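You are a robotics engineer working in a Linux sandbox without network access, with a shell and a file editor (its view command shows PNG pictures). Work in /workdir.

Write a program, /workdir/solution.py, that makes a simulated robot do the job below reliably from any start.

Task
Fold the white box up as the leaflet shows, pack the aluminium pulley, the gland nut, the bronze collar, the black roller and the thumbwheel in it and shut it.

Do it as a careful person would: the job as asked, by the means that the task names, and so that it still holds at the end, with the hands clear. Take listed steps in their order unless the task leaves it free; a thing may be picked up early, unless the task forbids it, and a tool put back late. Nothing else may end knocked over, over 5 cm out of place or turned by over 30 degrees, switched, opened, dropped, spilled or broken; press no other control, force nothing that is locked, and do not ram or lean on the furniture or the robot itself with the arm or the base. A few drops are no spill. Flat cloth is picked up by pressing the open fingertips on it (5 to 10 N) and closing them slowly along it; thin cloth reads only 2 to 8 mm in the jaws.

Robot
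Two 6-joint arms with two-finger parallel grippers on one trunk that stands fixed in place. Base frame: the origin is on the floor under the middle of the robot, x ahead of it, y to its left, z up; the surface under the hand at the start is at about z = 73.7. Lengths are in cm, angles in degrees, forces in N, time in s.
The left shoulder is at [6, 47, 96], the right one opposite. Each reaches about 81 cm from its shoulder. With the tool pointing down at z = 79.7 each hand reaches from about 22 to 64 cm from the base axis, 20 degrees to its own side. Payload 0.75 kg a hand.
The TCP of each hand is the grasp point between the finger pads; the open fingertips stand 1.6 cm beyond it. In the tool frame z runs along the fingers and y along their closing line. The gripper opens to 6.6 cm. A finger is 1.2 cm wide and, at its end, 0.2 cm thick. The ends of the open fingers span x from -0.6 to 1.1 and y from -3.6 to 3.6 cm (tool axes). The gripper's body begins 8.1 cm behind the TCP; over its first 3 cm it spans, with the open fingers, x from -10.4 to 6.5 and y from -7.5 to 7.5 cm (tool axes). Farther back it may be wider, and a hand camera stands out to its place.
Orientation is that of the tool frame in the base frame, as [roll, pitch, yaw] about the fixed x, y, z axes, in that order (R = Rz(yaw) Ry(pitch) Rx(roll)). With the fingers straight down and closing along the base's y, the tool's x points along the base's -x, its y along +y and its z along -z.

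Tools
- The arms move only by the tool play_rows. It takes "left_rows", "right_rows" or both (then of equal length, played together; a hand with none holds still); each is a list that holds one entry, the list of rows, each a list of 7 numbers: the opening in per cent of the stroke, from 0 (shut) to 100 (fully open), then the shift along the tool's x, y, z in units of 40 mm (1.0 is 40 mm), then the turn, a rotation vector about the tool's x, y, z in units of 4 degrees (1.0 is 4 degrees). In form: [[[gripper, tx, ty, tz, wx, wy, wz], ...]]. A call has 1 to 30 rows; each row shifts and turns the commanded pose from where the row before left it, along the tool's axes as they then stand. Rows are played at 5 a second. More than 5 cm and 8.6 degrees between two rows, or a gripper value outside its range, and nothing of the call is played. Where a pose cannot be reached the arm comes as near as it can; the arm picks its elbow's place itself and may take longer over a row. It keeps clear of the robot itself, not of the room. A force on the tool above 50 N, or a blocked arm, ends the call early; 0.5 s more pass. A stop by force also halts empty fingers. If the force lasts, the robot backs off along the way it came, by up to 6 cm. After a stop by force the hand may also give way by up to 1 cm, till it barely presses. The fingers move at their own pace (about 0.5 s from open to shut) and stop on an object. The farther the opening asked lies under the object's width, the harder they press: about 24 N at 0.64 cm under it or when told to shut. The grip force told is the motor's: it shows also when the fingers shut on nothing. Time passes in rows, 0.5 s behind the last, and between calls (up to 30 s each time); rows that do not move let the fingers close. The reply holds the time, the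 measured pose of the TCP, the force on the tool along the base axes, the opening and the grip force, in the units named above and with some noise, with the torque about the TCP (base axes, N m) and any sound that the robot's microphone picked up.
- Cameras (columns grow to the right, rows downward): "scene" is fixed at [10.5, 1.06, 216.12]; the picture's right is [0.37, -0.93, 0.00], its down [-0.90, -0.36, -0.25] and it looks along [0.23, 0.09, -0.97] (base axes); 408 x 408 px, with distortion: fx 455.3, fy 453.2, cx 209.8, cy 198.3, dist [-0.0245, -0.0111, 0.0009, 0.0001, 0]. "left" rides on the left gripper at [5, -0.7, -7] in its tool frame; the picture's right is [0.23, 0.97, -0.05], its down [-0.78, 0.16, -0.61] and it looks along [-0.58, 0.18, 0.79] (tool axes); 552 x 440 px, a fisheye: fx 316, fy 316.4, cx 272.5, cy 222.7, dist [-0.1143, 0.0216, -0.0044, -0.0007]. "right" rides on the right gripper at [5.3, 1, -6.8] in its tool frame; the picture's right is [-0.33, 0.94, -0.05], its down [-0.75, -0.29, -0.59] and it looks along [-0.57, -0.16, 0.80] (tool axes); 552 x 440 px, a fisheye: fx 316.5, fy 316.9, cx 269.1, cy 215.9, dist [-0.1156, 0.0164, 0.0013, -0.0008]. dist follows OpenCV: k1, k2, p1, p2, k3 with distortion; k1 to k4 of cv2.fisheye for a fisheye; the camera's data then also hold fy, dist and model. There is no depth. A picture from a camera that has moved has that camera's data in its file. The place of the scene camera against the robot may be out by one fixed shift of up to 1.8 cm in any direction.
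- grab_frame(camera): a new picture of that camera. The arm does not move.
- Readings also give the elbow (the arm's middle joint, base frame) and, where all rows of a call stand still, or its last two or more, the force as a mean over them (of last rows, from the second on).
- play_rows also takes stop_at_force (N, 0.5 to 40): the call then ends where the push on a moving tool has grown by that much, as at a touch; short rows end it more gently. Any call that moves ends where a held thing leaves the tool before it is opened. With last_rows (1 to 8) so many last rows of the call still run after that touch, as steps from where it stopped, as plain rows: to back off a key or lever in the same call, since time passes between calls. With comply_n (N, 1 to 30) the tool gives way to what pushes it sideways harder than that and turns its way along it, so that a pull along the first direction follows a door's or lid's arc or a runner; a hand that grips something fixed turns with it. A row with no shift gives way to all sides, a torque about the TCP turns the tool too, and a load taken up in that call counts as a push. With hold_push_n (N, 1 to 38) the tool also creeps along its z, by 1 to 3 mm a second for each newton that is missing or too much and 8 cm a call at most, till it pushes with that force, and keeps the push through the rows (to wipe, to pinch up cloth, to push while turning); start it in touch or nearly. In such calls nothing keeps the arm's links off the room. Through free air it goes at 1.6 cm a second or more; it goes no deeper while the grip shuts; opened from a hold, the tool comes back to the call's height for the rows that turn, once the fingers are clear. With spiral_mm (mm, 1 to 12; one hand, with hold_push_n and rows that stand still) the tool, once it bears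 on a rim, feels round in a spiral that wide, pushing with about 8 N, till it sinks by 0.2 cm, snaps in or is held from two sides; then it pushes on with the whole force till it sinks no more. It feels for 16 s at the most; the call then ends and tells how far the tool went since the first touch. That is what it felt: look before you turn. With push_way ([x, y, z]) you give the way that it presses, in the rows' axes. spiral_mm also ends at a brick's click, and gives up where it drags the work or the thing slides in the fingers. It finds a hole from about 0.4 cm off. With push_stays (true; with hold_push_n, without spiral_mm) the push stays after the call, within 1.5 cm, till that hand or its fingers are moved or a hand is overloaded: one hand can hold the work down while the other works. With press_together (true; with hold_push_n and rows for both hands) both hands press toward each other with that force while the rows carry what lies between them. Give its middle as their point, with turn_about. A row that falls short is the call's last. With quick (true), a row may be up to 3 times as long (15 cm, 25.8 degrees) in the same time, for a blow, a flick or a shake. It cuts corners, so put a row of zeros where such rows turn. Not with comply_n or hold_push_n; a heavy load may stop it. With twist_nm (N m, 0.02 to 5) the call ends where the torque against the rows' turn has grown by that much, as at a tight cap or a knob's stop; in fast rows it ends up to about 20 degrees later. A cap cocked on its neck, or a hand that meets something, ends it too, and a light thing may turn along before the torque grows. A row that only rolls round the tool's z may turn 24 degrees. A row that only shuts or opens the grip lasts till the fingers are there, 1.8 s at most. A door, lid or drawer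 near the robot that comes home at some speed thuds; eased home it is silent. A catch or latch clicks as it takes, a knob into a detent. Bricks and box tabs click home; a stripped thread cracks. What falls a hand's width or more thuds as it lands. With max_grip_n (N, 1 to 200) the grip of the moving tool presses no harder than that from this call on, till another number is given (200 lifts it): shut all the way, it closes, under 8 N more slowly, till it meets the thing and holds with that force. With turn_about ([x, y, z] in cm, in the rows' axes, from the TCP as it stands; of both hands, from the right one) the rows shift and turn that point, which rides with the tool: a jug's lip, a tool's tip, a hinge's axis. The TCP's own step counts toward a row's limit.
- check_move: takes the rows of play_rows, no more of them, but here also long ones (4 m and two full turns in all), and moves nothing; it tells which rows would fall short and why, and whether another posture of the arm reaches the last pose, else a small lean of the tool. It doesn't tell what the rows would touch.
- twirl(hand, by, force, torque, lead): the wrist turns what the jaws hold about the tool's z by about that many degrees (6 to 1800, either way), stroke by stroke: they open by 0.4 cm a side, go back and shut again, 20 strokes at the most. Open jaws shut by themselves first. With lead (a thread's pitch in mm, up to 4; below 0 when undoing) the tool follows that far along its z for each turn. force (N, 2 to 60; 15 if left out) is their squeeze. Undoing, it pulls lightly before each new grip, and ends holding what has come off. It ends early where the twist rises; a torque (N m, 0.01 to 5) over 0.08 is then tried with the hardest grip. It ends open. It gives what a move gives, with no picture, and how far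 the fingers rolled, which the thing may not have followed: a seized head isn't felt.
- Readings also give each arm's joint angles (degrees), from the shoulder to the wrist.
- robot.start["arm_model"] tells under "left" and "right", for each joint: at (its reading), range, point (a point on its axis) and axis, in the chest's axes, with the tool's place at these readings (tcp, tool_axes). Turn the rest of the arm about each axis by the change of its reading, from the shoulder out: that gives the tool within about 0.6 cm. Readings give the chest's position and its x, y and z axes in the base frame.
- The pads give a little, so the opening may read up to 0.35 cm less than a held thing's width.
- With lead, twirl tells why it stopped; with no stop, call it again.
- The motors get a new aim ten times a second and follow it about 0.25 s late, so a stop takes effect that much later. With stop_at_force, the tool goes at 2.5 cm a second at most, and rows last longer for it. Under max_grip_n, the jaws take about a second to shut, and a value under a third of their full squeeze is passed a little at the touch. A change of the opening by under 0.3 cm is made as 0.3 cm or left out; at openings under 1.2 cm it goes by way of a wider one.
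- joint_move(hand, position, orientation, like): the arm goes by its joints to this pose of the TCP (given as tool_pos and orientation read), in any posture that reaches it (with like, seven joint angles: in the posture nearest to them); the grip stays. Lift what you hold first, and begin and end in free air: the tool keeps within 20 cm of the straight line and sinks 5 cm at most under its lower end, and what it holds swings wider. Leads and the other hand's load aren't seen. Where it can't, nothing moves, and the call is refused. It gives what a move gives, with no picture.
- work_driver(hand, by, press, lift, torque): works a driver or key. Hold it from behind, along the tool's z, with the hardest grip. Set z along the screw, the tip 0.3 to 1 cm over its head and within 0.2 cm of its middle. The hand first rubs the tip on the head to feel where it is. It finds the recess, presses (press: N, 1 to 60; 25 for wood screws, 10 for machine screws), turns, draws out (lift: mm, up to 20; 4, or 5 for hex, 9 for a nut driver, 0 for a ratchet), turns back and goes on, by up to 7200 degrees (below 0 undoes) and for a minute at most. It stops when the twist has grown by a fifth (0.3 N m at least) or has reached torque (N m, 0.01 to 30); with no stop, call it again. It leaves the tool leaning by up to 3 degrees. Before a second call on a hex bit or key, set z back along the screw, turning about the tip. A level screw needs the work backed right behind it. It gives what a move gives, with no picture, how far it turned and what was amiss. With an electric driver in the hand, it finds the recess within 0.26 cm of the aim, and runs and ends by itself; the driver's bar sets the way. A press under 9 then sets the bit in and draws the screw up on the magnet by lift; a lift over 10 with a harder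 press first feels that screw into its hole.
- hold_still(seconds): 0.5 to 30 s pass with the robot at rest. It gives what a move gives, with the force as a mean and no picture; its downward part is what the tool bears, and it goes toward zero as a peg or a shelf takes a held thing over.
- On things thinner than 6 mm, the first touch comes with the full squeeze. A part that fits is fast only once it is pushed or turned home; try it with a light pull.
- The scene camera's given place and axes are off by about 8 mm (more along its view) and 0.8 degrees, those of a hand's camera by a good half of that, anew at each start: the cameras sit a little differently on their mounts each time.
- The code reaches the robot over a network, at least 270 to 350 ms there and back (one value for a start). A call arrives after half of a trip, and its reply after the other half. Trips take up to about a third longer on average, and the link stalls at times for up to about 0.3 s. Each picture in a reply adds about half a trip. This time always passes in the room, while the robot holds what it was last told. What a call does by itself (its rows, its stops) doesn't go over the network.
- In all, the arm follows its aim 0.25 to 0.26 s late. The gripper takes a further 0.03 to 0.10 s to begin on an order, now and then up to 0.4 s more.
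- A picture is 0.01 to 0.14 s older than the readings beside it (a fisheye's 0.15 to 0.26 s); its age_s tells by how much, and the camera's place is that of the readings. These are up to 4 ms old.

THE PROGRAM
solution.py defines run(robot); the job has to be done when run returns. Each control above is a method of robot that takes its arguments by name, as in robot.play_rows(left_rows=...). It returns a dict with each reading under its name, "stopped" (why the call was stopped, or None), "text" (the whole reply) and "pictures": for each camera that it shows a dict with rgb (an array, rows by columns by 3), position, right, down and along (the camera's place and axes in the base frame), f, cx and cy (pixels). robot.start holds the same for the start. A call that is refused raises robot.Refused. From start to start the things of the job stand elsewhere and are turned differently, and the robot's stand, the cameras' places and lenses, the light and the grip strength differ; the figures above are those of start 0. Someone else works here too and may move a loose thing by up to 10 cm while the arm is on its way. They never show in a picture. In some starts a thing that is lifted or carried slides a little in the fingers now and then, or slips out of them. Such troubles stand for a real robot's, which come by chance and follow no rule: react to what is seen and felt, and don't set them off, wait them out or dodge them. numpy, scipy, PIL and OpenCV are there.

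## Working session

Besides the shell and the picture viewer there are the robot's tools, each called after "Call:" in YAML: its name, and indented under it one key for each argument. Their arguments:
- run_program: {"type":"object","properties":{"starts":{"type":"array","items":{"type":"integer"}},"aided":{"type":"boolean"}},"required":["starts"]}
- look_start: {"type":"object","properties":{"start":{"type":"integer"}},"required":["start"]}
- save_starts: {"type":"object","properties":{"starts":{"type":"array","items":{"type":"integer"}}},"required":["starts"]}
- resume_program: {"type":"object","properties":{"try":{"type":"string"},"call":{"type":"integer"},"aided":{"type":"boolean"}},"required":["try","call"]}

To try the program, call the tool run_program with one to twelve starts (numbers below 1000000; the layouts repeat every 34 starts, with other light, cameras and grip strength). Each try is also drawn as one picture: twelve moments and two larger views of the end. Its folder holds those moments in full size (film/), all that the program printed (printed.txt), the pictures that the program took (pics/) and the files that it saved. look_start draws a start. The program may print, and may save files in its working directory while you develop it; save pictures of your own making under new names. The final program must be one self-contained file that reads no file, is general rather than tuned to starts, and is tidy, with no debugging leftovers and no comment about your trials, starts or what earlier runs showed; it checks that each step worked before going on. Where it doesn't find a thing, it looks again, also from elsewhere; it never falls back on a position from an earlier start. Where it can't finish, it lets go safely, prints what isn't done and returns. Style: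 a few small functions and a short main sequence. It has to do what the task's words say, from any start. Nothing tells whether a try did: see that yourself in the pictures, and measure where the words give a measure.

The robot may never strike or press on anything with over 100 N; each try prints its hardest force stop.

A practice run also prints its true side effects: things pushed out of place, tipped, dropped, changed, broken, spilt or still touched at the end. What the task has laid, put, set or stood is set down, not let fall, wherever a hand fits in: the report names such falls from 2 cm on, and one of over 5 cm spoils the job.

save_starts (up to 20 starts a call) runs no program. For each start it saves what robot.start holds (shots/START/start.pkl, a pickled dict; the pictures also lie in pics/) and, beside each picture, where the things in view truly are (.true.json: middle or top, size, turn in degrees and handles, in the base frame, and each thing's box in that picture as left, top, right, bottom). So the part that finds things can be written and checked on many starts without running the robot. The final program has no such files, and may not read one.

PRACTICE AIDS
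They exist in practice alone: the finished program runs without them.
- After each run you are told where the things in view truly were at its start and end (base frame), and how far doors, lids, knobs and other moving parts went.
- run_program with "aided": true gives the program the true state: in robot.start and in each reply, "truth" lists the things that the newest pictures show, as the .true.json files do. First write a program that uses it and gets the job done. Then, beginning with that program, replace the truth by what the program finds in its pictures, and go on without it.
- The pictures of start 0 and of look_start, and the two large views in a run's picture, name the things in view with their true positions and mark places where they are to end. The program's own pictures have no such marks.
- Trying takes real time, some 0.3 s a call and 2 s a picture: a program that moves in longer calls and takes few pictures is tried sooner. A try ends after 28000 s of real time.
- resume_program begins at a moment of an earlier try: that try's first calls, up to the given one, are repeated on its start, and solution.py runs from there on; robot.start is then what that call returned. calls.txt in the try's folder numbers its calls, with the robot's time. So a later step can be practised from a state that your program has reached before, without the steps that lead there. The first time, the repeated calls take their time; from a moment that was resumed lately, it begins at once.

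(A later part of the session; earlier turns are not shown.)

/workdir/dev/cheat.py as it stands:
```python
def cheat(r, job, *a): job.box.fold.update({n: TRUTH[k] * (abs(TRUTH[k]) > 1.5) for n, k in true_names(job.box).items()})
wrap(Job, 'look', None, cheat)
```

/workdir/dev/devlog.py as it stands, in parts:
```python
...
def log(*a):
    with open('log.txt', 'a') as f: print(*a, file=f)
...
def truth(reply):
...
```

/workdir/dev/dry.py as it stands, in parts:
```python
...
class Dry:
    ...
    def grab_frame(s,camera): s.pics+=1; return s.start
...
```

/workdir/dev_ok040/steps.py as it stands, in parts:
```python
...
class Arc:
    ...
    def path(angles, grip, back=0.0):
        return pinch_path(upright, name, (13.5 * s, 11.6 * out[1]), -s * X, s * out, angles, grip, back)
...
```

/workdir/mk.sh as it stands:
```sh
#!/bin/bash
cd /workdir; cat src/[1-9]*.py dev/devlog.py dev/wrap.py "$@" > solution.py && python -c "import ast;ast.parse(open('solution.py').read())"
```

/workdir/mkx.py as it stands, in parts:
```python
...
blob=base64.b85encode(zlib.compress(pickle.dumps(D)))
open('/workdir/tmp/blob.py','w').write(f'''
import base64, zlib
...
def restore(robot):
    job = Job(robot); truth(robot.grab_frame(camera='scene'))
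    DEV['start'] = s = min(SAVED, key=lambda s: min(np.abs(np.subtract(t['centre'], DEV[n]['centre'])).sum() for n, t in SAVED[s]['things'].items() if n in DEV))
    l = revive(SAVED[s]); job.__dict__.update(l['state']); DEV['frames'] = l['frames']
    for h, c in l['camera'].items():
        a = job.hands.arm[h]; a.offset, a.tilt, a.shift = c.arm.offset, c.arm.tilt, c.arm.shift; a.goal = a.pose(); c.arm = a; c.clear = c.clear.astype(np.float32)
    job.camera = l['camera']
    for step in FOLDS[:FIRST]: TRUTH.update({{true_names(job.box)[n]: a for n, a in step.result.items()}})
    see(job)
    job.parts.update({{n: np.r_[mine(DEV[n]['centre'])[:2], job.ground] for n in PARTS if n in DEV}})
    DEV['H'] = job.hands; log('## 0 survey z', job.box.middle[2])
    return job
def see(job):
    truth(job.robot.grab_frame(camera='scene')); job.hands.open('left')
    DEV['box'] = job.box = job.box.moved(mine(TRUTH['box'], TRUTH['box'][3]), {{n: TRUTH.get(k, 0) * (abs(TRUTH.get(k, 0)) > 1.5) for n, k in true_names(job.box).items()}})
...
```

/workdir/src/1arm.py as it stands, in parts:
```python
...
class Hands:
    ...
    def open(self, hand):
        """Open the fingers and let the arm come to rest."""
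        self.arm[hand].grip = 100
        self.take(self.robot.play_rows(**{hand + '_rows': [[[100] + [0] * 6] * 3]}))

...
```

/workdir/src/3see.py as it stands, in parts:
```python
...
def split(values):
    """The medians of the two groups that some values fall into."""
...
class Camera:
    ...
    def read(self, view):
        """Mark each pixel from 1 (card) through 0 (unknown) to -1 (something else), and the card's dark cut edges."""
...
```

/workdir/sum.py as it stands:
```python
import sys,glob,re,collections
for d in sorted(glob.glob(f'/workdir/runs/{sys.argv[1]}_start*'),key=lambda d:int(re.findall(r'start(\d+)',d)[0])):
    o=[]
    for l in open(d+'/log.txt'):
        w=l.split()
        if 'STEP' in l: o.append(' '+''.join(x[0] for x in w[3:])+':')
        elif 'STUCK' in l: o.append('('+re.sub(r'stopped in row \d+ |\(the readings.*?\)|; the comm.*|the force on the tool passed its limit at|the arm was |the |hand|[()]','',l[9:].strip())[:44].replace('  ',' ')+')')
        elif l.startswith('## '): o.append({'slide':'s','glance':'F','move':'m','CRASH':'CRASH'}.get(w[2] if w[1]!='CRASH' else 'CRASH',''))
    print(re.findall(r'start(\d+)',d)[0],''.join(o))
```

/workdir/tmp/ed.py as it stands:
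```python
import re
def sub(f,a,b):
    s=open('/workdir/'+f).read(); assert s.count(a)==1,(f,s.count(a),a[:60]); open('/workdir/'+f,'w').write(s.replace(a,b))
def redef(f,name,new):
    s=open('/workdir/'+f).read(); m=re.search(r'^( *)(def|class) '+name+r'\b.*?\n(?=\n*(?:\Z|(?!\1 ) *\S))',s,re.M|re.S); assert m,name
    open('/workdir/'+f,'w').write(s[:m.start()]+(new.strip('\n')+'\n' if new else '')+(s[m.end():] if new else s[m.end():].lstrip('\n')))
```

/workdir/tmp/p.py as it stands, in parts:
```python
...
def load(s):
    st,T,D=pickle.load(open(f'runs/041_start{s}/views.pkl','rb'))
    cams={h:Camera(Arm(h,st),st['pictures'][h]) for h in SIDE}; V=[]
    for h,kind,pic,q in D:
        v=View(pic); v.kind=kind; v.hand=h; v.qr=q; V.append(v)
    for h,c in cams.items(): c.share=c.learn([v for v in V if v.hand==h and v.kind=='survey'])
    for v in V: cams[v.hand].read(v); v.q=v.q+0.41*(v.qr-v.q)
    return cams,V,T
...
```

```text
truly, at the start (base frame, cm): white box middle [33.2, -3.9, 74.5], turned -13.0 degrees; aluminium pulley middle [40.1, -33.7, 75.3], turned -158.0 degrees; white box inside top [33.2, -3.7, 74.7], turned -13.0 degrees; gland nut middle [49.2, -28.3, 75.3], turned -8.0 degrees; bronze collar middle [55.6, 11.0, 75.4], turned -72.0 degrees; black roller middle [58.1, 31.0, 75.3], turned -152.0 degrees; thumbwheel middle [54.0, -35.7, 75.2], turned 60.0 degrees; white box back wall middle [35.7, 6.6, 74.5], turned to -0.0 degrees (shut 90.0, open 0.0); white box lid middle [38.1, 16.5, 74.5], turned to 0.0 degrees (shut 90.0, open 0.0); white box left back ear middle [23.3, 9.5, 74.5], turned to 0.0 degrees (shut 90.0, open 0.0); white box left lid wing middle [26.8, 19.5, 74.5], turned to 0.0 degrees (shut 90.0, open 0.0); white box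 inner wall middle [29.4, -19.9, 74.5], turned to -0.0 degrees (shut 90.0, open 0.0); white box right back ear middle [48.0, 3.6, 74.5], turned to 0.0 degrees (shut 90.0, open 0.0); white box right lid wing middle [49.5, 14.1, 74.5], turned to 0.0 degrees (shut 90.0, open 0.0); white box wall top middle [30.0, -17.1, 74.5], turned to -0.0 degrees (shut 90.0, open 0.0); white box left side middle [20.8, -0.9, 74.5], turned to 0.0 degrees (shut 90.0, open 0.0)
truly, at the end (base frame, cm): white box middle [34.0, 0.1, 74.5], turned 0.0 degrees; aluminium pulley middle [40.1, -33.7, 75.3], turned -158.0 degrees; white box inside top [34.0, 0.2, 74.7], turned 0.0 degrees; gland nut middle [49.2, -28.3, 75.3], turned -8.0 degrees; bronze collar middle [63.5, 38.9, 75.4], turned -53.0 degrees; black roller middle [57.8, 44.5, 75.3], turned -138.0 degrees; thumbwheel middle [54.0, -35.7, 75.2], turned 60.0 degrees; white box lid flap middle [33.9, 30.7, 74.5], turned to 0.0 degrees (shut 90.0, open 0.0); white box left lid wing middle [22.3, 21.3, 74.5], turned to 0.1 degrees (shut 90.0, open 0.0); white box lid middle [33.9, 21.0, 74.5], turned to 0.0 degrees (shut 90.0, open 0.0); white box right lid wing middle [45.6, 21.3, 74.5], turned to 0.2 degrees (shut 90.0, open 0.0); white box wall top middle [34.0, -11.2, 78.9], turned to 52.9 degrees (shut 90.0, open 0.0); white box inner wall middle [34.0, -8.6, 79.6], turned to 65.1 degrees (shut 90.0, open 0.0)
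truly, parts that move: white box back wall turns from 90 (shut) to 0 (open) degrees: -0 at the start, -1.8 to 0.3 on the way, -0 at the end; white box lid turns from 90 (shut) to 0 (open) degrees: 0 at the start, -0.1 to 1.7 on the way, 0 at the end; white box left back ear turns from 90 (shut) to 0 (open) degrees: 0 at the start, -75.3 to 158.6 on the way, 85.2 at the end; white box left lid wing turns from 90 (shut) to 0 (open) degrees: 0 at the start, 0 to 0.1 on the way, 0.1 at the end; white box inner wall turns from 90 (shut) to 0 (open) degrees: -0 at the start, -0 to 110.5 on the way, 65.1 at the end; white box right back ear turns from 90 (shut) to 0 (open) degrees: 0 at the start, -72.6 to 157.6 on the way, 84.7 at the end; white box right lid wing turns from 90 (shut) to 0 (open) degrees: 0 at the start, 0 to 0.2 on the way, 0.2 at the end; white box wall top turns from 90 (shut) to 0 (open) degrees: -0 at the start, -0.2 to 97.5 on the way, 52.9 at the end
Stopped because the tabs of the inner wall have not clicked home. Not folded, packed or shut: front wall, back wall, far wing, near wing, flap, gland nut, bronze collar, black roller, thumbwheel, aluminium pulley, lid.

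start 104: the program ran to its end; ended at 939 s after 432 calls; force stops 0; side effects: none; picture: runs/054_start104/film.png
truly, at the start (base frame, cm): white box middle [43.5, -9.0, 73.6], turned 3.0 degrees; aluminium pulley middle [35.1, 35.2, 74.3], turned -86.0 degrees; white box inside top [43.5, -8.8, 73.7], turned 3.0 degrees; gland nut middle [46.6, -33.7, 74.3], turned 94.0 degrees; bronze collar middle [60.1, 27.3, 74.4], turned 71.0 degrees; black roller middle [39.0, -37.5, 74.3], turned 106.0 degrees; thumbwheel middle [32.3, -27.4, 74.3], turned 126.0 degrees; white box left back ear middle [30.2, 0.9, 73.6], turned to 0.0 degrees (shut 90.0, open 0.0); white box left lid wing middle [30.6, 11.5, 73.6], turned to 0.0 degrees (shut 90.0, open 0.0); white box back wall middle [42.9, 1.7, 73.6], turned to -0.0 degrees (shut 90.0, open 0.0); white box lid middle [42.3, 11.9, 73.6], turned to 0.0 degrees (shut 90.0, open 0.0); white box inner wall middle [44.5, -25.4, 73.6], turned to -0.0 degrees (shut 90.0, open 0.0); white box wall top middle [44.3, -22.6, 73.6], turned to -0.0 degrees (shut 90.0, open 0.0); white box front wall middle [44.1, -19.7, 73.6], turned to -0.0 degrees (shut 90.0, open 0.0); white box left side middle [30.8, -9.7, 73.6], turned to 0.0 degrees (shut 90.0, open 0.0); white box left front ear middle [31.5, -20.5, 73.6], turned to -0.0 degrees (shut 90.0, open 0.0)
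truly, at the end (base frame, cm): white box middle [34.6, 2.8, 73.6], turned 1.0 degrees; aluminium pulley middle [49.4, 48.3, 74.3], turned -32.0 degrees; white box inside top [34.6, 2.9, 73.7], turned 1.0 degrees; gland nut middle [51.7, -39.7, 74.3], turned 70.0 degrees; bronze collar middle [60.1, 27.3, 74.4], turned 71.0 degrees; black roller middle [39.0, -37.5, 74.3], turned 106.0 degrees; thumbwheel middle [33.9, -43.9, 74.3], turned 81.0 degrees; white box lid flap middle [34.2, 23.5, 91.8], turned to -0.7 degrees (shut 90.0, open 0.0); white box lid middle [34.3, 18.8, 83.2], turned to 26.3 degrees (shut 90.0, open 0.0); white box left lid wing middle [24.6, 17.0, 84.5], turned to 91.0 degrees (shut 90.0, open 0.0); white box right lid wing middle [44.0, 17.4, 84.5], turned to 90.8 degrees (shut 90.0, open 0.0); white box back wall middle [34.4, 13.0, 75.0], turned to 35.2 degrees (shut 90.0, open 0.0); white box left back ear middle [27.1, 10.6, 76.1], turned to 86.5 degrees (shut 90.0, open 0.0)
truly, parts that move: white box left back ear turns from 90 (shut) to 0 (open) degrees: 0 at the start, -76.7 to 161.4 on the way, 86.5 at the end; white box left lid wing turns from 90 (shut) to 0 (open) degrees: 0 at the start, 0 to 155.1 on the way, 91 at the end; white box back wall turns from 90 (shut) to 0 (open) degrees: -0 at the start, -2.3 to 35.8 on the way, 35.2 at the end; white box lid turns from 90 (shut) to 0 (open) degrees: 0 at the start, 0 to 52.9 on the way, 26.3 at the end; white box inner wall turns from 90 (shut) to 0 (open) degrees: -0 at the start, -0 to 110.1 on the way, 95.4 at the end; white box wall top turns from 90 (shut) to 0 (open) degrees: -0 at the start, -0.2 to 97 on the way, 83.7 at the end; white box front wall turns from 90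 (shut) to 0 (open) degrees: -0 at the start, -1.8 to 90.6 on the way, 89.5 at the end; white box left side turns from 90 (shut) to 0 (open) degrees: 0 at the start, 0 to 160.6 on the way, 89.8 at the end
le "solution.py", line 1493, in g
    t = time.process_time(); r = f(*a, **k); DEV['cpu'] = f'cpu{time.process_time() - t:.1f}'
                                 ~^^^^^^^^^
  File "solution.py", line 948, in slide_box
    way = max(zip(*map(grips, boxes)), key=lambda way: (np.sum(rooms(way) > 0), rooms(way)[-1]))
              ~~~^^^^^^^^^^^^^^^^^^^^
  File "solution.py", line 937, in grips
    hands = [box.front_hand] + [box.lid_hand] * (box.fold['lid'] < 5)
                               ~~~~~~~~~~~~~~~^~~~~~~~~~~~~~~~~~~~~~~
TypeError: can't multiply sequence by non-int of type 'numpy.bool'

start 105: the program ran to its end; ended at 816 s after 399 calls; force stops 0; side effects: none; picture: runs/054_start105/film.png
truly, at the start (base frame, cm): white box middle [43.1, -11.1, 74.4], turned -12.0 degrees; aluminium pulley middle [46.3, -41.5, 75.2], turned 131.0 degrees; white box inside top [43.1, -11.0, 74.6], turned -12.0 degrees; gland nut middle [39.3, -45.7, 75.2], turned -118.0 degrees; bronze collar middle [65.8, -35.8, 75.3], turned -6.0 degrees; black roller middle [36.2, 22.5, 75.2], turned 140.0 degrees; thumbwheel middle [52.8, 24.6, 75.1], turned 123.0 degrees; white box left back ear middle [32.8, 1.9, 74.4], turned to 0.0 degrees (shut 90.0, open 0.0); white box left lid wing middle [35.9, 12.0, 74.4], turned to 0.0 degrees (shut 90.0, open 0.0); white box inner wall middle [39.8, -27.3, 74.4], turned to -0.0 degrees (shut 90.0, open 0.0); white box wall top middle [40.4, -24.5, 74.4], turned to -0.0 degrees (shut 90.0, open 0.0);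 white box lid middle [47.3, 9.4, 74.4], turned to 0.0 degrees (shut 90.0, open 0.0); white box back wall middle [45.3, -0.6, 74.4], turned to -0.0 degrees (shut 90.0, open 0.0); white box front wall middle [41.0, -21.7, 74.4], turned to -0.0 degrees (shut 90.0, open 0.0); white box right front ear middle [53.4, -24.2, 74.4], turned to -0.0 degrees (shut 90.0, open 0.0); white box left side middle [30.6, -8.6, 74.4], turned to 0.0 degrees (shut 90.0, open 0.0)
truly, at the end (base frame, cm): white box middle [33.2, -0.5, 74.5], turned 6.0 degrees; aluminium pulley middle [46.3, -41.5, 75.2], turned 131.0 degrees; white box inside top [33.2, -0.4, 74.6], turned 6.0 degrees; gland nut middle [39.3, -45.7, 75.2], turned -118.0 degrees; bronze collar middle [65.8, -35.8, 75.3], turned -6.0 degrees; black roller middle [56.1, 42.4, 75.2], turned -171.0 degrees; thumbwheel middle [62.2, 34.2, 75.1], turned -164.0 degrees; white box lid flap middle [29.8, 29.9, 74.5], turned to 0.2 degrees (shut 90.0, open 0.0); white box lid middle [30.9, 20.2, 74.4], turned to 0.0 degrees (shut 90.0, open 0.0); white box right lid wing middle [42.5, 21.9, 74.5], turned to 0.1 degrees (shut 90.0, open 0.0); white box left lid wing middle [19.3, 19.3, 74.5], turned to 0.1 degrees (shut 90.0, open 0.0); white box wall top middle [34.1, -8.3, 79.6], turned to 76.2 degrees (shut 90.0, open 0.0)
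truly, parts that move: white box left back ear turns from 90 (shut) to 0 (open) degrees: 0 at the start, -74.2 to 159.4 on the way, 85.7 at the end; white box left lid wing turns from 90 (shut) to 0 (open) degrees: 0 at the start, 0 to 0.2 on the way, 0.1 at the end; white box inner wall turns from 90 (shut) to 0 (open) degrees: -0 at the start, -0 to 110.9 on the way, 102.8 at the end; white box wall top turns from 90 (shut) to 0 (open) degrees: -0 at the start, -0.2 to 97.4 on the way, 76.2 at the end; white box lid turns from 90 (shut) to 0 (open) degrees: 0 at the start, -0.1 to 1.3 on the way, 0 at the end; white box back wall turns from 90 (shut) to 0 (open) degrees: -0 at the start, -0.5 to 0.3 on the way, -0 at the end; white box front wall turns from 90 (shut) to 0 (open) degrees: -0 at the start, -2.7 to 91.2 on the way, 89.6 at the end; white box right front ear turns from 90 (shut) to 0 (open) degrees: -0 at the start, -75.3 to 159.2 on the way, 89.6 at the end
Stopped because the tabs of the inner wall have not clicked home. Not folded, packed or shut: front wall, back wall, far wing, near wing, flap, gland nut, bronze collar, black roller, thumbwheel, aluminium pulley, lid.

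start 106: the program ran to its end; ended at 977 s after 464 calls; force stops 0; side effects: none; picture: runs/054_start106/film.png
truly, at the start (base frame, cm): white box middle [46.2, -4.8, 73.2], turned 2.0 degrees; aluminium pulley middle [39.5, -33.7, 73.9], turned -105.0 degrees; white box inside top [46.2, -4.6, 73.3], turned 2.0 degrees; gland nut middle [44.6, 39.0, 73.9], turned 45.0 degrees; bronze collar middle [55.7, -25.5, 74.0], turned -89.0 degrees; black roller middle [27.8, 40.8, 73.9], turned 75.0 degrees; thumbwheel middle [66.2, -30.1, 73.9], turned 169.0 degrees; white box left front ear middle [33.9, -16.0, 73.2], turned to -0.0 degrees (shut 90.0, open 0.0); white box left back ear middle [33.1, 5.4, 73.2], turned to 0.0 degrees (shut 90.0, open 0.0); white box left lid wing middle [33.7, 16.0, 73.2], turned to 0.0 degrees (shut 90.0, open 0.0); white box inner wall middle [46.8, -21.2, 73.2], turned to -0.0 degrees (shut 90.0, open 0.0); white box wall top middle [46.7, -18.4, 73.2], turned to -0.0 degrees (shut 90.0, open 0.0); white box front wall middle [46.6, -15.5, 73.2], turned to -0.0 degrees (shut 90.0, open 0.0); white box left side middle [33.5, -5.3, 73.2], turned to 0.0 degrees (shut 90.0, open 0.0); white box back wall middle [45.8, 6.0, 73.2], turned to -0.0 degrees (shut 90.0, open 0.0); white box lid middle [45.4, 16.1, 73.2], turned to 0.0 degrees (shut 90.0, open 0.0)
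truly, at the end (base frame, cm): white box middle [34.0, 1.7, 73.2], turned -1.0 degrees; aluminium pulley middle [39.5, -33.7, 73.9], turned -105.0 degrees; white box inside top [34.0, 1.8, 73.3], turned -1.0 degrees; gland nut middle [44.6, 39.0, 73.9], turned 45.0 degrees; bronze collar middle [57.5, -36.5, 74.0], turned -5.0 degrees; black roller middle [27.6, 58.1, 73.9], turned 117.0 degrees; thumbwheel middle [66.2, -30.1, 73.9], turned 169.0 degrees; white box lid flap middle [34.3, 22.4, 91.3], turned to -0.6 degrees (shut 90.0, open 0.0); white box lid middle [34.2, 17.7, 82.8], turned to 26.6 degrees (shut 90.0, open 0.0); white box left lid wing middle [24.5, 16.3, 84.0], turned to 90.5 degrees (shut 90.0, open 0.0); white box right lid wing middle [43.9, 16.0, 84.0], turned to 90.4 degrees (shut 90.0, open 0.0); white box back wall middle [34.1, 11.9, 74.6], turned to 34.7 degrees (shut 90.0, open 0.0)
truly, parts that move: white box left front ear turns from 90 (shut) to 0 (open) degrees: -0 at the start, -75.8 to 160.7 on the way, 89.6 at the end; white box left back ear turns from 90 (shut) to 0 (open) degrees: 0 at the start, -75.7 to 160.4 on the way, 85.4 at the end; white box left lid wing turns from 90 (shut) to 0 (open) degrees: 0 at the start, 0 to 154.9 on the way, 90.5 at the end; white box inner wall turns from 90 (shut) to 0 (open) degrees: -0 at the start, -0 to 113.8 on the way, 97.9 at the end; white box wall top turns from 90 (shut) to 0 (open) degrees: -0 at the start, -0.2 to 97.3 on the way, 81.2 at the end; white box front wall turns from 90 (shut) to 0 (open) degrees: -0 at the start, -1.3 to 90.9 on the way, 89.5 at the end; white box left side turns from 90 (shut) to 0 (open) degrees: 0 at the start, 0 to 160.4 on the way, 89.6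 at the end; white box back wall turns from 90 (shut) to 0 (open) degrees: -0 at the start, -1.3 to 36.7 on the way, 34.7 at the end
le "solution.py", line 1493, in g
    t = time.process_time(); r = f(*a, **k); DEV['cpu'] = f'cpu{time.process_time() - t:.1f}'
                                 ~^^^^^^^^^
  File "solution.py", line 948, in slide_box
    way = max(zip(*map(grips, boxes)), key=lambda way: (np.sum(rooms(way) > 0), rooms(way)[-1]))
              ~~~^^^^^^^^^^^^^^^^^^^^
  File "solution.py", line 937, in grips
    hands = [box.front_hand] + [box.lid_hand] * (box.fold['lid'] < 5)
                               ~~~~~~~~~~~~~~~^~~~~~~~~~~~~~~~~~~~~~~
TypeError: can't multiply sequence by non-int of type 'numpy.bool'

start 107: the program ran to its end; ended at 960 s after 473 calls; force stops 0; side effects: none; picture: runs/054_start107/film.png
truly, at the start (base frame, cm): white box middle [44.8, 9.7, 73.8], turned 41.0 degrees; aluminium pulley middle [44.2, -32.3, 74.6], turned -116.0 degrees; white box inside top [44.7, 9.8, 74.0], turned 41.0 degrees; gland nut middle [61.1, 39.1, 74.6], turned 17.0 degrees; bronze collar middle [34.8, -21.5, 74.7], turned -132.0 degrees; black roller middle [53.9, 30.7, 74.6], turned -44.0 degrees; thumbwheel middle [62.3, -18.6, 74.5], turned 67.0 degrees; white box back wall middle [37.7, 17.8, 73.8], turned to -0.0 degrees (shut 90.0, open 0.0); white box lid middle [31.0, 25.4, 73.8], turned to -0.0 degrees (shut 90.0, open 0.0); white box right back ear middle [47.3, 26.1, 73.8], turned to 0.0 degrees (shut 90.0, open 0.0); white box right lid wing middle [39.6, 33.4, 73.8], turned to 0.0 degrees (shut 90.0, open 0.0); white box left back ear middle [28.2, 9.3, 73.8], turned to 0.0 degrees (shut 90.0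, open 0.0); white box left lid wing middle [22.0, 18.0, 73.8], turned to 0.0 degrees (shut 90.0, open 0.0); white box lid flap middle [24.6, 32.8, 73.8], turned to 0.0 degrees (shut 90.0, open 0.0); white box left front ear middle [42.4, -6.7, 73.8], turned to -0.0 degrees (shut 90.0, open 0.0); white box right side middle [54.4, 18.1, 73.8], turned to 0.0 degrees (shut 90.0, open 0.0)
truly, at the end (base frame, cm): white box middle [34.2, 1.8, 73.8], turned -3.0 degrees; aluminium pulley middle [44.2, -32.3, 74.6], turned -116.0 degrees; white box inside top [34.2, 1.9, 74.0], turned -3.0 degrees; gland nut middle [61.1, 39.1, 74.6], turned 17.0 degrees; bronze collar middle [34.0, -38.3, 74.7], turned -171.0 degrees; black roller middle [56.1, 45.9, 74.6], turned -26.0 degrees; thumbwheel middle [62.3, -18.6, 74.5], turned 67.0 degrees; white box lid flap middle [35.3, 23.3, 91.4], turned to 1.0 degrees (shut 90.0, open 0.0); white box left lid wing middle [23.4, 19.0, 83.4], turned to 0.1 degrees (shut 90.0, open 0.0); white box lid middle [35.1, 18.2, 83.1], turned to 26.0 degrees (shut 90.0, open 0.0); white box right lid wing middle [44.7, 16.2, 84.4], turned to 88.8 degrees (shut 90.0, open 0.0); white box back wall middle [34.8, 12.1, 75.2], turned to 32.3 degrees (shut 90.0, open 0.0); white box left back ear middle [27.3, 10.2, 76.4], turned to 84.6 degrees (shut 90.0, open 0.0)
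truly, parts that move: white box back wall turns from 90 (shut) to 0 (open) degrees: -0 at the start, -0.6 to 37.2 on the way, 32.3 at the end; white box lid turns from 90 (shut) to 0 (open) degrees: -0 at the start, -0 to 54.2 on the way, 26 at the end; white box right back ear turns from 90 (shut) to 0 (open) degrees: 0 at the start, -62.7 to 158.1 on the way, 84.7 at the end; white box right lid wing turns from 90 (shut) to 0 (open) degrees: 0 at the start, 0 to 150.7 on the way, 88.8 at the end; white box left back ear turns from 90 (shut) to 0 (open) degrees: 0 at the start, -75 to 158.4 on the way, 84.6 at the end; white box left lid wing turns from 90 (shut) to 0 (open) degrees: 0 at the start, 0 to 0.1 on the way, 0.1 at the end; white box lid flap turns from 90 (shut) to 0 (open) degrees: 0 at the start, -26.9 to 7.5 on the way, 1 at the end; white box left front ear turns from 90 (shut) to 0 (open) degrees: -0 at the start, -75.1 to 161.3 on the way, 89.6 at the end
le "solution.py", line 1493, in g
    t = time.process_time(); r = f(*a, **k); DEV['cpu'] = f'cpu{time.process_time() - t:.1f}'
                                 ~^^^^^^^^^
  File "solution.py", line 948, in slide_box
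    way = max(zip(*map(grips, boxes)), key=lambda way: (np.sum(rooms(way) > 0), rooms(way)[-1]))
              ~~~^^^^^^^^^^^^^^^^^^^^
  File "solution.py", line 937, in grips
    hands = [box.front_hand] + [box.lid_hand] * (box.fold['lid'] < 5)
                               ~~~~~~~~~~~~~~~^~~~~~~~~~~~~~~~~~~~~~~
TypeError: can't multiply sequence by non-int of type 'numpy.bool'

start 108: the program ran to its end; ended at 950 s after 462 calls; force stops 0; side effects: none; picture: runs/054_start108/film.png
truly, at the start (base frame, cm): white box middle [45.9, -7.3, 75.0], turned -13.0 degrees; aluminium pulley middle [49.5, 29.7, 75.8], turned -162.0 degrees; white box inside top [45.9, -7.1, 75.2], turned -13.0 degrees; gland nut middle [67.1, 29.7, 75.8], turned -14.0 degrees; bronze collar middle [51.9, -31.8, 75.9], turned 11.0 degrees; black roller middle [43.7, -30.3, 75.8], turned -121.0 degrees; thumbwheel middle [35.3, -26.8, 75.7], turned 153.0 degrees; white box inner wall middle [42.3, -23.4, 75.0], turned to -0.0 degrees (shut 90.0, open 0.0); white box wall top middle [42.9, -20.6, 75.0], turned to -0.0 degrees (shut 90.0, open 0.0); white box front wall middle [43.5, -17.8, 75.0], turned to -0.0 degrees (shut 90.0, open 0.0); white box left back ear middle [35.8, 5.9, 75.0], turned to 0.0 degrees (shut 90.0, open 0.0); white box left lid wing middle [39.1, 16.0, 75.0], turned to 0.0 degrees (shut 90.0, open 0.0); white box left front ear middle [31.1, -15.1, 75.0], turned to -0.0 degrees (shut 90.0, open 0.0); white box right front ear middle [55.9, -20.6, 75.0], turned to -0.0 degrees (shut 90.0, open 0.0); white box left side middle [33.4, -4.6, 75.0], turned to 0.0 degrees (shut 90.0, open 0.0); white box back wall middle [48.2, 3.2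, 75.0], turned to -0.0 degrees (shut 90.0, open 0.0)
truly, at the end (base frame, cm): white box middle [34.4, -11.4, 75.0], turned 8.0 degrees; aluminium pulley middle [64.3, 37.9, 75.8], turned -89.0 degrees; white box inside top [34.3, -11.2, 75.2], turned 8.0 degrees; gland nut middle [67.1, 29.7, 75.8], turned -14.0 degrees; bronze collar middle [57.7, -38.5, 75.9], turned 54.0 degrees; black roller middle [43.6, -46.3, 75.8], turned -173.0 degrees; thumbwheel middle [31.6, -36.3, 75.7], turned 66.0 degrees; white box wall top middle [36.0, -22.5, 79.4], turned to 53.7 degrees (shut 90.0, open 0.0); white box inner wall middle [35.6, -20.0, 80.0], turned to 66.7 degrees (shut 90.0, open 0.0); white box left front ear middle [28.4, -20.2, 77.5], turned to 88.5 degrees (shut 90.0, open 0.0); white box front wall middle [35.8, -21.1, 77.0], turned to 51.1 degrees (shut 90.0, open 0.0); white box lid flap middle [29.9, 19.0, 75.1], turned to 0.1 degrees (shut 90.0, open 0.0); white box right front ear middle [42.7, -18.2, 77.6], turned to 87.0 degrees (shut 90.0, open 0.0); white box left side middle [24.4, -12.9, 77.6], turned to 91.7 degrees (shut 90.0, open 0.0)
truly, parts that move: white box inner wall turns from 90 (shut) to 0 (open) degrees: -0 at the start, -0 to 112.8 on the way, 66.7 at the end; white box wall top turns from 90 (shut) to 0 (open) degrees: -0 at the start, -0 to 97.4 on the way, 53.7 at the end; white box front wall turns from 90 (shut) to 0 (open) degrees: -0 at the start, -3.1 to 91 on the way, 51.1 at the end; white box left back ear turns from 90 (shut) to 0 (open) degrees: 0 at the start, -78.9 to 162.2 on the way, 85 at the end; white box left lid wing turns from 90 (shut) to 0 (open) degrees: 0 at the start, 0 to 0.1 on the way, 0.1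 at the end; white box left front ear turns from 90 (shut) to 0 (open) degrees: -0 at the start, -78.9 to 161 on the way, 88.5 at the end; white box right front ear turns from 90 (shut) to 0 (open) degrees: -0 at the start, -74.9 to 157 on the way, 87 at the end; white box left side turns from 90 (shut) to 0 (open) degrees: 0 at the start, 0 to 161.3 on the way, 91.7 at the end
Stopped because the tabs of the inner wall have not clicked home. Not folded, packed or shut: front wall, back wall, far wing, near wing, flap, gland nut, bronze collar, black roller, thumbwheel, aluminium pulley, lid.

start 109: the program ran to its end; ended at 983 s after 465 calls; force stops 0; side effects: none; picture: runs/054_start109/film.png
truly, at the start (base frame, cm): white box middle [46.7, -8.4, 75.0], turned 19.0 degrees; aluminium pulley middle [40.4, -39.7, 75.8], turned 108.0 degrees; white box inside top [46.6, -8.2, 75.2], turned 19.0 degrees; gland nut middle [63.0, -30.2, 75.8], turned -42.0 degrees; bronze collar middle [52.4, 31.1, 75.9], turned -17.0 degrees; black roller middle [40.5, -30.4, 75.8], turned -128.0 degrees; thumbwheel middle [49.7, 36.7, 75.7], turned 90.0 degrees; white box left front ear middle [38.2, -22.7, 75.0], turned to -0.0 degrees (shut 90.0, open 0.0); white box lid middle [39.7, 11.4, 75.0], turned to 0.0 degrees (shut 90.0, open 0.0); white box left lid wing middle [28.6, 7.8, 75.0], turned to 0.0 degrees (shut 90.0, open 0.0); white box back wall middle [43.1, 1.7, 75.0], turned to -0.0 degrees (shut 90.0, open 0.0); white box inner wall middle [52.1, -23.9, 75.0], turned to -0.0 degrees (shut 90.0, open 0.0); white box wall top middle [51.2, -21.2, 75.0], turned to -0.0 degrees (shut 90.0, open 0.0); white box front wall middle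 [50.2, -18.5, 75.0], turned to -0.0 degrees (shut 90.0, open 0.0); white box left back ear middle [31.1, -2.5, 75.0], turned to 0.0 degrees (shut 90.0, open 0.0); white box lid flap middle [36.5, 20.6, 75.0], turned to 0.0 degrees (shut 90.0, open 0.0)
truly, at the end (base frame, cm): white box middle [35.7, 2.0, 75.0], turned 0.0 degrees; aluminium pulley middle [40.4, -39.7, 75.8], turned 108.0 degrees; white box inside top [35.7, 2.2, 75.2], turned 0.0 degrees; gland nut middle [63.0, -30.2, 75.8], turned -42.0 degrees; bronze collar middle [59.2, 37.2, 75.9], turned -7.0 degrees; black roller middle [32.5, -42.5, 75.8], turned 140.0 degrees; thumbwheel middle [53.3, 45.6, 75.7], turned 101.0 degrees; white box lid flap middle [35.8, 27.5, 86.2], turned to 73.3 degrees (shut 90.0, open 0.0); white box left lid wing middle [26.1, 20.9, 81.9], turned to 89.9 degrees (shut 90.0, open 0.0); white box lid middle [35.8, 21.6, 80.0], turned to 23.1 degrees (shut 90.0, open 0.0); white box right lid wing middle [45.5, 20.8, 81.9], turned to 90.0 degrees (shut 90.0, open 0.0); white box back wall middle [35.8, 12.7, 75.5], turned to 9.7 degrees (shut 90.0, open 0.0); white box left back ear middle [28.5, 10.1, 77.6], turned to 85.4 degrees (shut 90.0, open 0.0)
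truly, parts that move: white box left front ear turns from 90 (shut) to 0 (open) degrees: -0 at the start, -76.9 to 158.5 on the way, 89.6 at the end; white box lid turns from 90 (shut) to 0 (open) degrees: 0 at the start, 0 to 53.3 on the way, 23.1 at the end; white box left lid wing turns from 90 (shut) to 0 (open) degrees: 0 at the start, 0 to 153.2 on the way, 89.9 at the end; white box back wall turns from 90 (shut) to 0 (open) degrees: -0 at the start, -1.5 to 37.2 on the way, 9.7 at the end; white box inner wall turns from 90 (shut) to 0 (open) degrees: -0 at the start, -0 to 110.4 on the way, 96.9 at the end; white box wall top turns from 90 (shut) to 0 (open) degrees: -0 at the start, -0.2 to 97.5 on the way, 82.2 at the end; white box front wall turns from 90 (shut) to 0 (open) degrees: -0 at the start, -1.9 to 91.6 on the way, 89.5 at the end; white box left back ear turns from 90 (shut) to 0 (open) degrees: 0 at the start, -76.9 to 158.7 on the way, 85.4 at the end
le "solution.py", line 1493, in g
    t = time.process_time(); r = f(*a, **k); DEV['cpu'] = f'cpu{time.process_time() - t:.1f}'
                                 ~^^^^^^^^^
  File "solution.py", line 948, in slide_box
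    way = max(zip(*map(grips, boxes)), key=lambda way: (np.sum(rooms(way) > 0), rooms(way)[-1]))
              ~~~^^^^^^^^^^^^^^^^^^^^
  File "solution.py", line 937, in grips
    hands = [box.front_hand] + [box.lid_hand] * (box.fold['lid'] < 5)
                               ~~~~~~~~~~~~~~~^~~~~~~~~~~~~~~~~~~~~~~
TypeError: can't multiply sequence by non-int of type 'numpy.bool'

start 110: the program ran to its end; ended at 303 s after 163 calls; force stops 0; side effects: none; picture: runs/054_start110/film.png
truly, at the start (base frame, cm): white box middle [42.7, 7.3, 74.7], turned -13.0 degrees; aluminium pulley middle [47.4, 45.8, 75.5], turned -64.0 degrees; white box inside top [42.8, 7.5, 74.9], turned -13.0 degrees; gland nut middle [45.3, -24.3, 75.5], turned -122.0 degrees; bronze collar middle [59.8, 39.2, 75.6], turned -95.0 degrees; black roller middle [30.6, -29.8, 75.5], turned 140.0 degrees; thumbwheel middle [35.3, -17.7, 75.4], turned -39.0 degrees; white box left lid wing middle [36.1, 30.6, 74.7], turned to 0.0 degrees (shut 90.0, open 0.0); white box left back ear middle [32.7, 20.5, 74.7], turned to 0.0 degrees (shut 90.0, open 0.0); white box lid middle [47.4, 27.7, 74.7], turned to 0.0 degrees (shut 90.0, open 0.0); white box back wall middle [45.1, 17.8, 74.7], turned to -0.0 degrees (shut 90.0, open 0.0); white box left front ear middle [27.9, -0.3, 74.7], turned to -0.0 degrees (shut 90.0, open 0.0); white box lid flap middle [49.6, 37.2, 74.7], turned to 0.0 degrees (shut 90.0, open 0.0); white box left side middle [30.3, 10.1, 74.7], turned to 0.0 degrees (shut 90.0, open 0.0); white box inner wall middle [39.0, -8.7, 74.7], turned to -0.0 degrees (shut 90.0, open 0.0); white box wall top middle [39.7, -6.0, 74.7], turned to -0.0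 degrees (shut 90.0, open 0.0)
truly, at the end (base frame, cm): white box middle [39.7, 2.9, 74.7], turned -28.0 degrees; aluminium pulley middle [47.4, 45.8, 75.5], turned -64.0 degrees; white box inside top [39.8, 3.0, 74.9], turned -28.0 degrees; gland nut middle [45.3, -24.3, 75.5], turned -122.0 degrees; bronze collar middle [62.1, 49.7, 75.6], turned -103.0 degrees; black roller middle [30.6, -29.8, 75.5], turned 140.0 degrees; thumbwheel middle [39.5, -32.4, 75.4], turned -90.0 degrees; white box left lid wing middle [39.4, 27.1, 74.7], turned to 0.1 degrees (shut 90.0, open 0.0); white box left back ear middle [33.5, 18.3, 74.7], turned to 0.2 degrees (shut 90.0, open 0.0); white box lid flap middle [54.1, 30.0, 74.7], turned to -0.0 degrees (shut 90.0, open 0.0); white box lid middle [49.5, 21.4, 74.7], turned to 0.0 degrees (shut 90.0, open 0.0)
truly, parts that move: white box left lid wing turns from 90 (shut) to 0 (open) degrees: 0 at the start, 0 to 0.1 on the way, 0.1 at the end; white box left back ear turns from 90 (shut) to 0 (open) degrees: 0 at the start, 0 to 0.2 on the way, 0.2 at the end; white box lid turns from 90 (shut) to 0 (open) degrees: 0 at the start, 0 to 0.7 on the way, 0 at the end; white box back wall turns from 90 (shut) to 0 (open) degrees: -0 at the start, -0 to -0 on the way, -0 at the end; white box left front ear turns from 90 (shut) to 0 (open) degrees: -0 at the start, -0 to -0 on the way, 0 at the end; white box lid flap turns from 90 (shut) to 0 (open) degrees: 0 at the start, 0 to 0 on the way, -0 at the end; white box left side turns from 90 (shut) to 0 (open) degrees: 0 at the start, 0 to 0.1 on the way, 0.1 at the end; white box inner wall turns from 90 (shut) to 0 (open) degrees: -0 at the start, -0 to -0 on the way,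 -0 at the end
Stopped because stopped in row 3 (right hand): the arm was blocked (hand on something outside); the commanded pose is now the measured one. Not folded, packed or shut: far side, near side, near front ear, near back ear, far back ear, far front ear, front wall, back wall, far wing, near wing, flap, gland nut, bronze collar, black roller, thumbwheel, aluminium pulley, lid.

start 111: the program ran to its end; ended at 871 s after 434 calls; force stops 2, the hardest at 50 N; side effects: none; picture: runs/054_start111/film.png
truly, at the start (base frame, cm): white box middle [40.4, -12.7, 73.2], turned 38.0 degrees; aluminium pulley middle [34.2, -41.2, 74.0], turned 29.0 degrees; white box inside top [40.3, -12.5, 73.4], turned 38.0 degrees; gland nut middle [26.8, -31.2, 74.0], turned 52.0 degrees; bronze collar middle [46.9, 26.7, 74.1], turned 14.0 degrees; black roller middle [55.9, -37.6, 74.0], turned -174.0 degrees; thumbwheel middle [58.3, 26.7, 73.9], turned -105.0 degrees; white box left front ear middle [37.1, -29.0, 73.2], turned to -0.0 degrees (shut 90.0, open 0.0); white box wall top middle [48.8, -23.4, 73.2], turned to -0.0 degrees (shut 90.0, open 0.0); white box inner wall middle [50.6, -25.6, 73.2], turned to -0.0 degrees (shut 90.0, open 0.0); white box front wall middle [47.0, -21.1, 73.2], turned to -0.0 degrees (shut 90.0, open 0.0); white box right lid wing middle [36.4, 11.2, 73.2], turned to 0.0 degrees (shut 90.0, open 0.0); white box lid middle [27.4, 3.7, 73.2], turned to -0.0 degrees (shut 90.0, open 0.0); white box left side middle [30.4, -20.6, 73.2], turned to 0.0 degrees (shut 90.0, open 0.0); white box back wall middle [33.7, -4.3, 73.2], turned to -0.0 degrees (shut 90.0, open 0.0); white box right back ear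 middle [43.7, 3.6, 73.2], turned to 0.0 degrees (shut 90.0, open 0.0)
truly, at the end (base frame, cm): white box middle [36.1, -3.4, 73.2], turned 14.0 degrees; aluminium pulley middle [34.2, -41.2, 74.0], turned 29.0 degrees; white box inside top [36.0, -3.3, 73.4], turned 14.0 degrees; gland nut middle [27.4, -46.3, 74.0], turned 3.0 degrees; bronze collar middle [57.6, 38.0, 74.1], turned 31.0 degrees; black roller middle [55.9, -37.6, 74.0], turned -174.0 degrees; thumbwheel middle [58.3, 26.7, 73.9], turned -105.0 degrees; white box lid flap middle [28.6, 26.3, 73.2], turned to 0.0 degrees (shut 90.0, open 0.0); white box lid middle [31.0, 16.9, 73.2], turned to -0.0 degrees (shut 90.0, open 0.0); white box wall top middle [38.7, -14.0, 77.8], turned to 53.8 degrees (shut 90.0, open 0.0); white box right lid wing middle [42.2, 20.0, 73.2], turned to 0.1 degrees (shut 90.0, open 0.0); white box left front ear middle [30.9, -13.0, 75.8], turned to 86.5 degrees (shut 90.0, open 0.0); white box inner wall middle [38.1, -11.5, 78.4], turned to 63.6 degrees (shut 90.0, open 0.0); white box left lid wing middle [19.6, 14.3, 73.2], turned to 0.0 degrees (shut 90.0, open 0.0); white box front wall middle [38.4, -12.7, 75.3], turned to 56.3 degrees (shut 90.0, open 0.0)
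truly, parts that move: white box left front ear turns from 90 (shut) to 0 (open) degrees: -0 at the start, -76.4 to 160 on the way, 86.5 at the end; white box wall top turns from 90 (shut) to 0 (open) degrees: -0 at the start, -0.2 to 97 on the way, 53.8 at the end; white box inner wall turns from 90 (shut) to 0 (open) degrees: -0 at the start, -0 to 110.1 on the way, 63.6 at the end; white box front wall turns from 90 (shut) to 0 (open) degrees: -0 at the start, -2.7 to 98.2 on the way, 56.3 at the end; white box right lid wing turns from 90 (shut) to 0 (open) degrees: 0 at the start, 0 to 0.1 on the way, 0.1 at the end; white box lid turns from 90 (shut) to 0 (open) degrees: -0 at the start, -0.1 to 0.4 on the way, -0 at the end; white box left side turns from 90 (shut) to 0 (open) degrees: 0 at the start, 0 to 160.6 on the way, 88.3 at the end; white box back wall turns from 90 (shut) to 0 (open) degrees: -0 at the start, -0.5 to 0.7 on the way, 0 at the end
Stopped because the tabs of the inner wall have not clicked home. Not folded, packed or shut: front wall, back wall, far wing, near wing, flap, gland nut, bronze collar, black roller, thumbwheel, aluminium pulley, lid.
```

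```bash
cd /workdir; python sum.py 054
```

```text
100  fs:mmmssF(far side has not come up)F ns:msF nfe:F nbe:F fbe:sF ffe:sF fw:F(front wall has not come up)F(front wall has not come up)F(front wall has not come up)
101  fs:mmF ns:mmsF nfe:F nbe:F fbe:sF ffe:sF fw:F(tabs of inner wall have not clicked home)F(tabs of inner wall have not clicked home)F(tabs of inner wall have not clicked home)
102  fs:sF ns:sF nfe:F nbe:F fbe:msF ffe:sF fw:F(tabs of inner wall have not clicked home)F bw:sF fw:sCRASH
103  fs:mF ns:msF nfe:F nbe:F fbe:sF ffe:sF fw:F(tabs of inner wall have not clicked home)F(tabs of inner wall have not clicked home)F(tabs of inner wall have not clicked home)
104  fs:msF ns:mmsF nfe:F nbe:F fbe:sF ffe:sF fw:F bw:sF fw:F nw:F f:sCRASH
105  fs:mmsF ns:sF nfe:F nbe:F fbe:sF ffe:sF fw:F(tabs of inner wall have not clicked home)F(tabs of inner wall have not clicked home)F(tabs of inner wall have not clicked home)
106  fs:msF ns:sF nfe:F nbe:F fbe:sF ffe:sF fw:F(tabs of inner wall have not clicked home)F bw:msF fw:F nw:F f:sCRASH
107  fs:mssssF ns:msF nfe:F nbe:F fbe:sF ffe:sF fw:F(tabs of inner wall have not clicked home)F bw:sF fw:F nw:sCRASH
108  fs:mmmmssF ns:sF nfe:F nbe:F fbe:sF ffe:sF fw:F(tabs of inner wall have not clicked home)F(tabs of inner wall have not clicked home)msF(tabs of inner wall have not clicked home)
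109  fs:msF ns:sF nfe:F nbe:msF fbe:sF ffe:sF fw:F bw:msF fw:F nw:F f:FsCRASH
110  fs:mmsF(right : blocked on something outside)F(right : blocked on something outside)F(right : blocked on something outside)
111  fs:msF ns:sF nfe:sF nbe:msF fbe:sF ffe:sF fw:F(right : 50 N )F(right : 50 N )F(tabs of inner wall have not clicked home)
```

```bash
cd /workdir && sed -i "s/hands = \[box.front_hand\] + \[box.lid_hand\] \* (box.fold\['lid'\] < 5)/hands = [box.front_hand] if box.fold['lid'] > 5 else [box.front_hand, box.lid_hand]/" src/5fold.py && cat > tmp/r6.py <<'EOF'
import sys,glob,re,pickle,numpy as np
def recs(d):
    f=open(d+'/rec.pkl','rb'); R=[]
    while True:
        try: R.append(pickle.load(f))
        except EOFError: return R
for d in sorted(glob.glob(f'/workdir/runs/{sys.argv[1]}_start*')):
    L=open(d+'/log.txt').read().split('\n'); i=[k for k,l in enumerate(L) if 'STEP front' in l]
    if not i: continue
    t0=float(L[i[0]].split()[1]); t1=[float(l.split()[1]) for l in L[i[0]+1:] if l.startswith('###')][0]
    clicks=[float(l.split()[0]) for l in L if 'heard: click' in l]
    o=[]; prev=None
    for r in recs(d):
        if not t0<r['t']<t1: continue
        h='right' if abs(r['truth']['box'][3])<90 else 'left'; a=r[h]; T=r['truth']; s=lambda T:f"{T['F']:.0f}/{T['T']:.0f}/{T['I']:.0f}"
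        c='C' if any(abs(r['t']-x)<.6 for x in clicks) else ''
        if a['w']<3.3:
            if prev[h]['w']>=3.3: o.append('\n   '+s(prev['truth'])+' |')
            x=f"{s(T)}w{a['w']:.2f}"+c
            if x[:-1]!=o[-1][:-1]: o.append(x)
        elif prev and prev[h]['w']<3.3: o.append('| '+s(T)+c); last=r['t']
        elif o and r['t']-last<9 and o[-1][0]=='|': o.append(s(T)+c)
        prev=r
    print(d[-3:],*o)
EOF
python tmp/r6.py 054
```

```text
100 
   0/0/0 | 0/0/0w0.00 | 0/0/0 0/0/0 
   0/-0/-0 | 0/-0/-0w0.00 | 0/-0/-0 0/-0/-0 
   1/1/1 | 1/1/1w0.00 | 1/1/1 1/1/1
101 
   89/97/62 | 90/70/110w0.83 | 90/70/109 90/70/108 
   88/78/85 | 90/69/111w0.82 90/70/110w0.83 | 90/70/109 52/53/65 
   88/76/86 | 90/69/111w0.83 90/70/110w0.83 | 90/70/109 53/53/65
102 
   89/97/62 | 90/70/110w0.88 90/71/110w0.85 90/72/108w0.85 | 90/77/102 90/78/102 
   90/80/99 | 90/81/100w0.85C 90/81/100w0.85 | 90/80/99 90/80/99
103 
   89/97/62 | 90/70/110w0.80 | 90/70/109 90/70/108 
   89/75/90 | 90/70/110w0.80 | 90/70/109 90/70/108 
   88/75/86 | 90/70/110w0.80 | 90/70/109 90/70/108
104 
   89/97/63 | 90/70/110w0.80 90/71/109w0.80 | 90/76/103 90/84/95C
105 
   89/97/63 | 90/70/110w0.81 90/71/109w0.83 | 90/70/109 53/54/66 
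   88/75/87 | 90/70/111w0.81 90/69/111w0.81 90/70/110w0.81 | 90/70/109 52/53/65 
   88/75/88 | 90/70/111w0.81 90/71/109w0.81 | 90/76/104 90/76/103
106 
   89/97/62 | 89/84/82w1.88 89/77/92w1.60 90/70/110w0.83 90/71/109w0.83 | 90/70/109 90/70/108 
   90/75/104 | 90/74/106w0.83 90/75/105w0.83 | 90/75/104 90/81/98C
107 
   89/97/62 | 89/87/77w1.95 90/70/110w0.84 90/73/107w0.84 | 90/77/102 90/78/101 
   90/80/99 | 90/81/100w0.84C 90/81/100w0.84 | 90/81/98 90/81/98
108 
   89/97/63 | 90/70/110w0.82 90/71/110w0.82 | 90/70/109 90/70/108 
   89/71/103 | 90/68/112w0.82 90/67/113w0.84 90/69/111w0.82 | 52/52/66 49/54/66 
   49/54/66 | 49/54/66w0.18 | 49/54/66 49/54/66 
   90/70/107 | 90/68/112w0.82 90/67/113w0.82 90/69/111w0.81 | 52/52/67 51/54/68
109 
   89/97/62 | 90/70/110w0.83 90/71/109w0.83 | 90/76/103 90/82/97C
111 
   89/97/63 | 90/70/110w0.83 | 90/70/109 90/70/108
```

```bash
cd /workdir && cat > tmp/r7.py <<'EOF'
import sys,glob,pickle
exec(open('/workdir/tmp/r6.py').read().split('for d in')[0])
for s in sys.argv[2:]:
    d=f'/workdir/runs/{sys.argv[1]}_start{s}'; L=open(d+'/log.txt').read().split('\n'); t0=float([l for l in L if 'STEP front' in l][0].split()[1])
    R=[r for r in recs(d) if r['t']>t0]; t=[a['t'] for a,b in zip(R,R[1:]) if min(b['right']['w'],b['left']['w'])<2.5][0]
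    C=[(int(l.split()[0]),float(l.split()[1])) for l in open(d+'/calls.txt')]
    print(s,'step',t0,max(c for c,x in C if x<=t0+.9),'latch',t,[(c,x) for c,x in C if abs(x-t)<2.5])
EOF
python tmp/r7.py 054 100 101 103 105 108 111; python - <<'EOF'
import sys; sys.path.insert(0,'/workdir/tmp')
from ed import *
sub('mkx.py',"truth(job.robot.grab_frame(camera='scene')); job.hands.open('left')","truth(job.robot.grab_frame(camera='scene')); truth(job.robot.start); truth(job.robot.grab_frame(camera='left')); truth(job.robot.grab_frame(camera='right'))")
sub('mkx.py',"job.__dict__.update(l['state']);","job.__dict__.update(l['state']); job.done = set();")
EOF
```

```text
100 step 709.0 357 latch 761.4 [(383, 759.4), (384, 760.4), (385, 761.4), (386, 763.5)]
101 step 609.0 295 latch 668.8 [(327, 666.5), (328, 667.6), (329, 668.8), (330, 671.2)]
103 step 565.0 274 latch 624.2 [(305, 622.0), (306, 623.1), (307, 624.2), (308, 626.5)]
105 step 590.0 290 latch 648.7 [(321, 646.6), (322, 647.6), (323, 648.7)]
108 step 668.0 326 latch 731.9 [(361, 729.7), (362, 730.8), (363, 731.9)]
111 step 652.0 313 latch 842.5 [(422, 840.2), (423, 841.3), (424, 842.5)]
```

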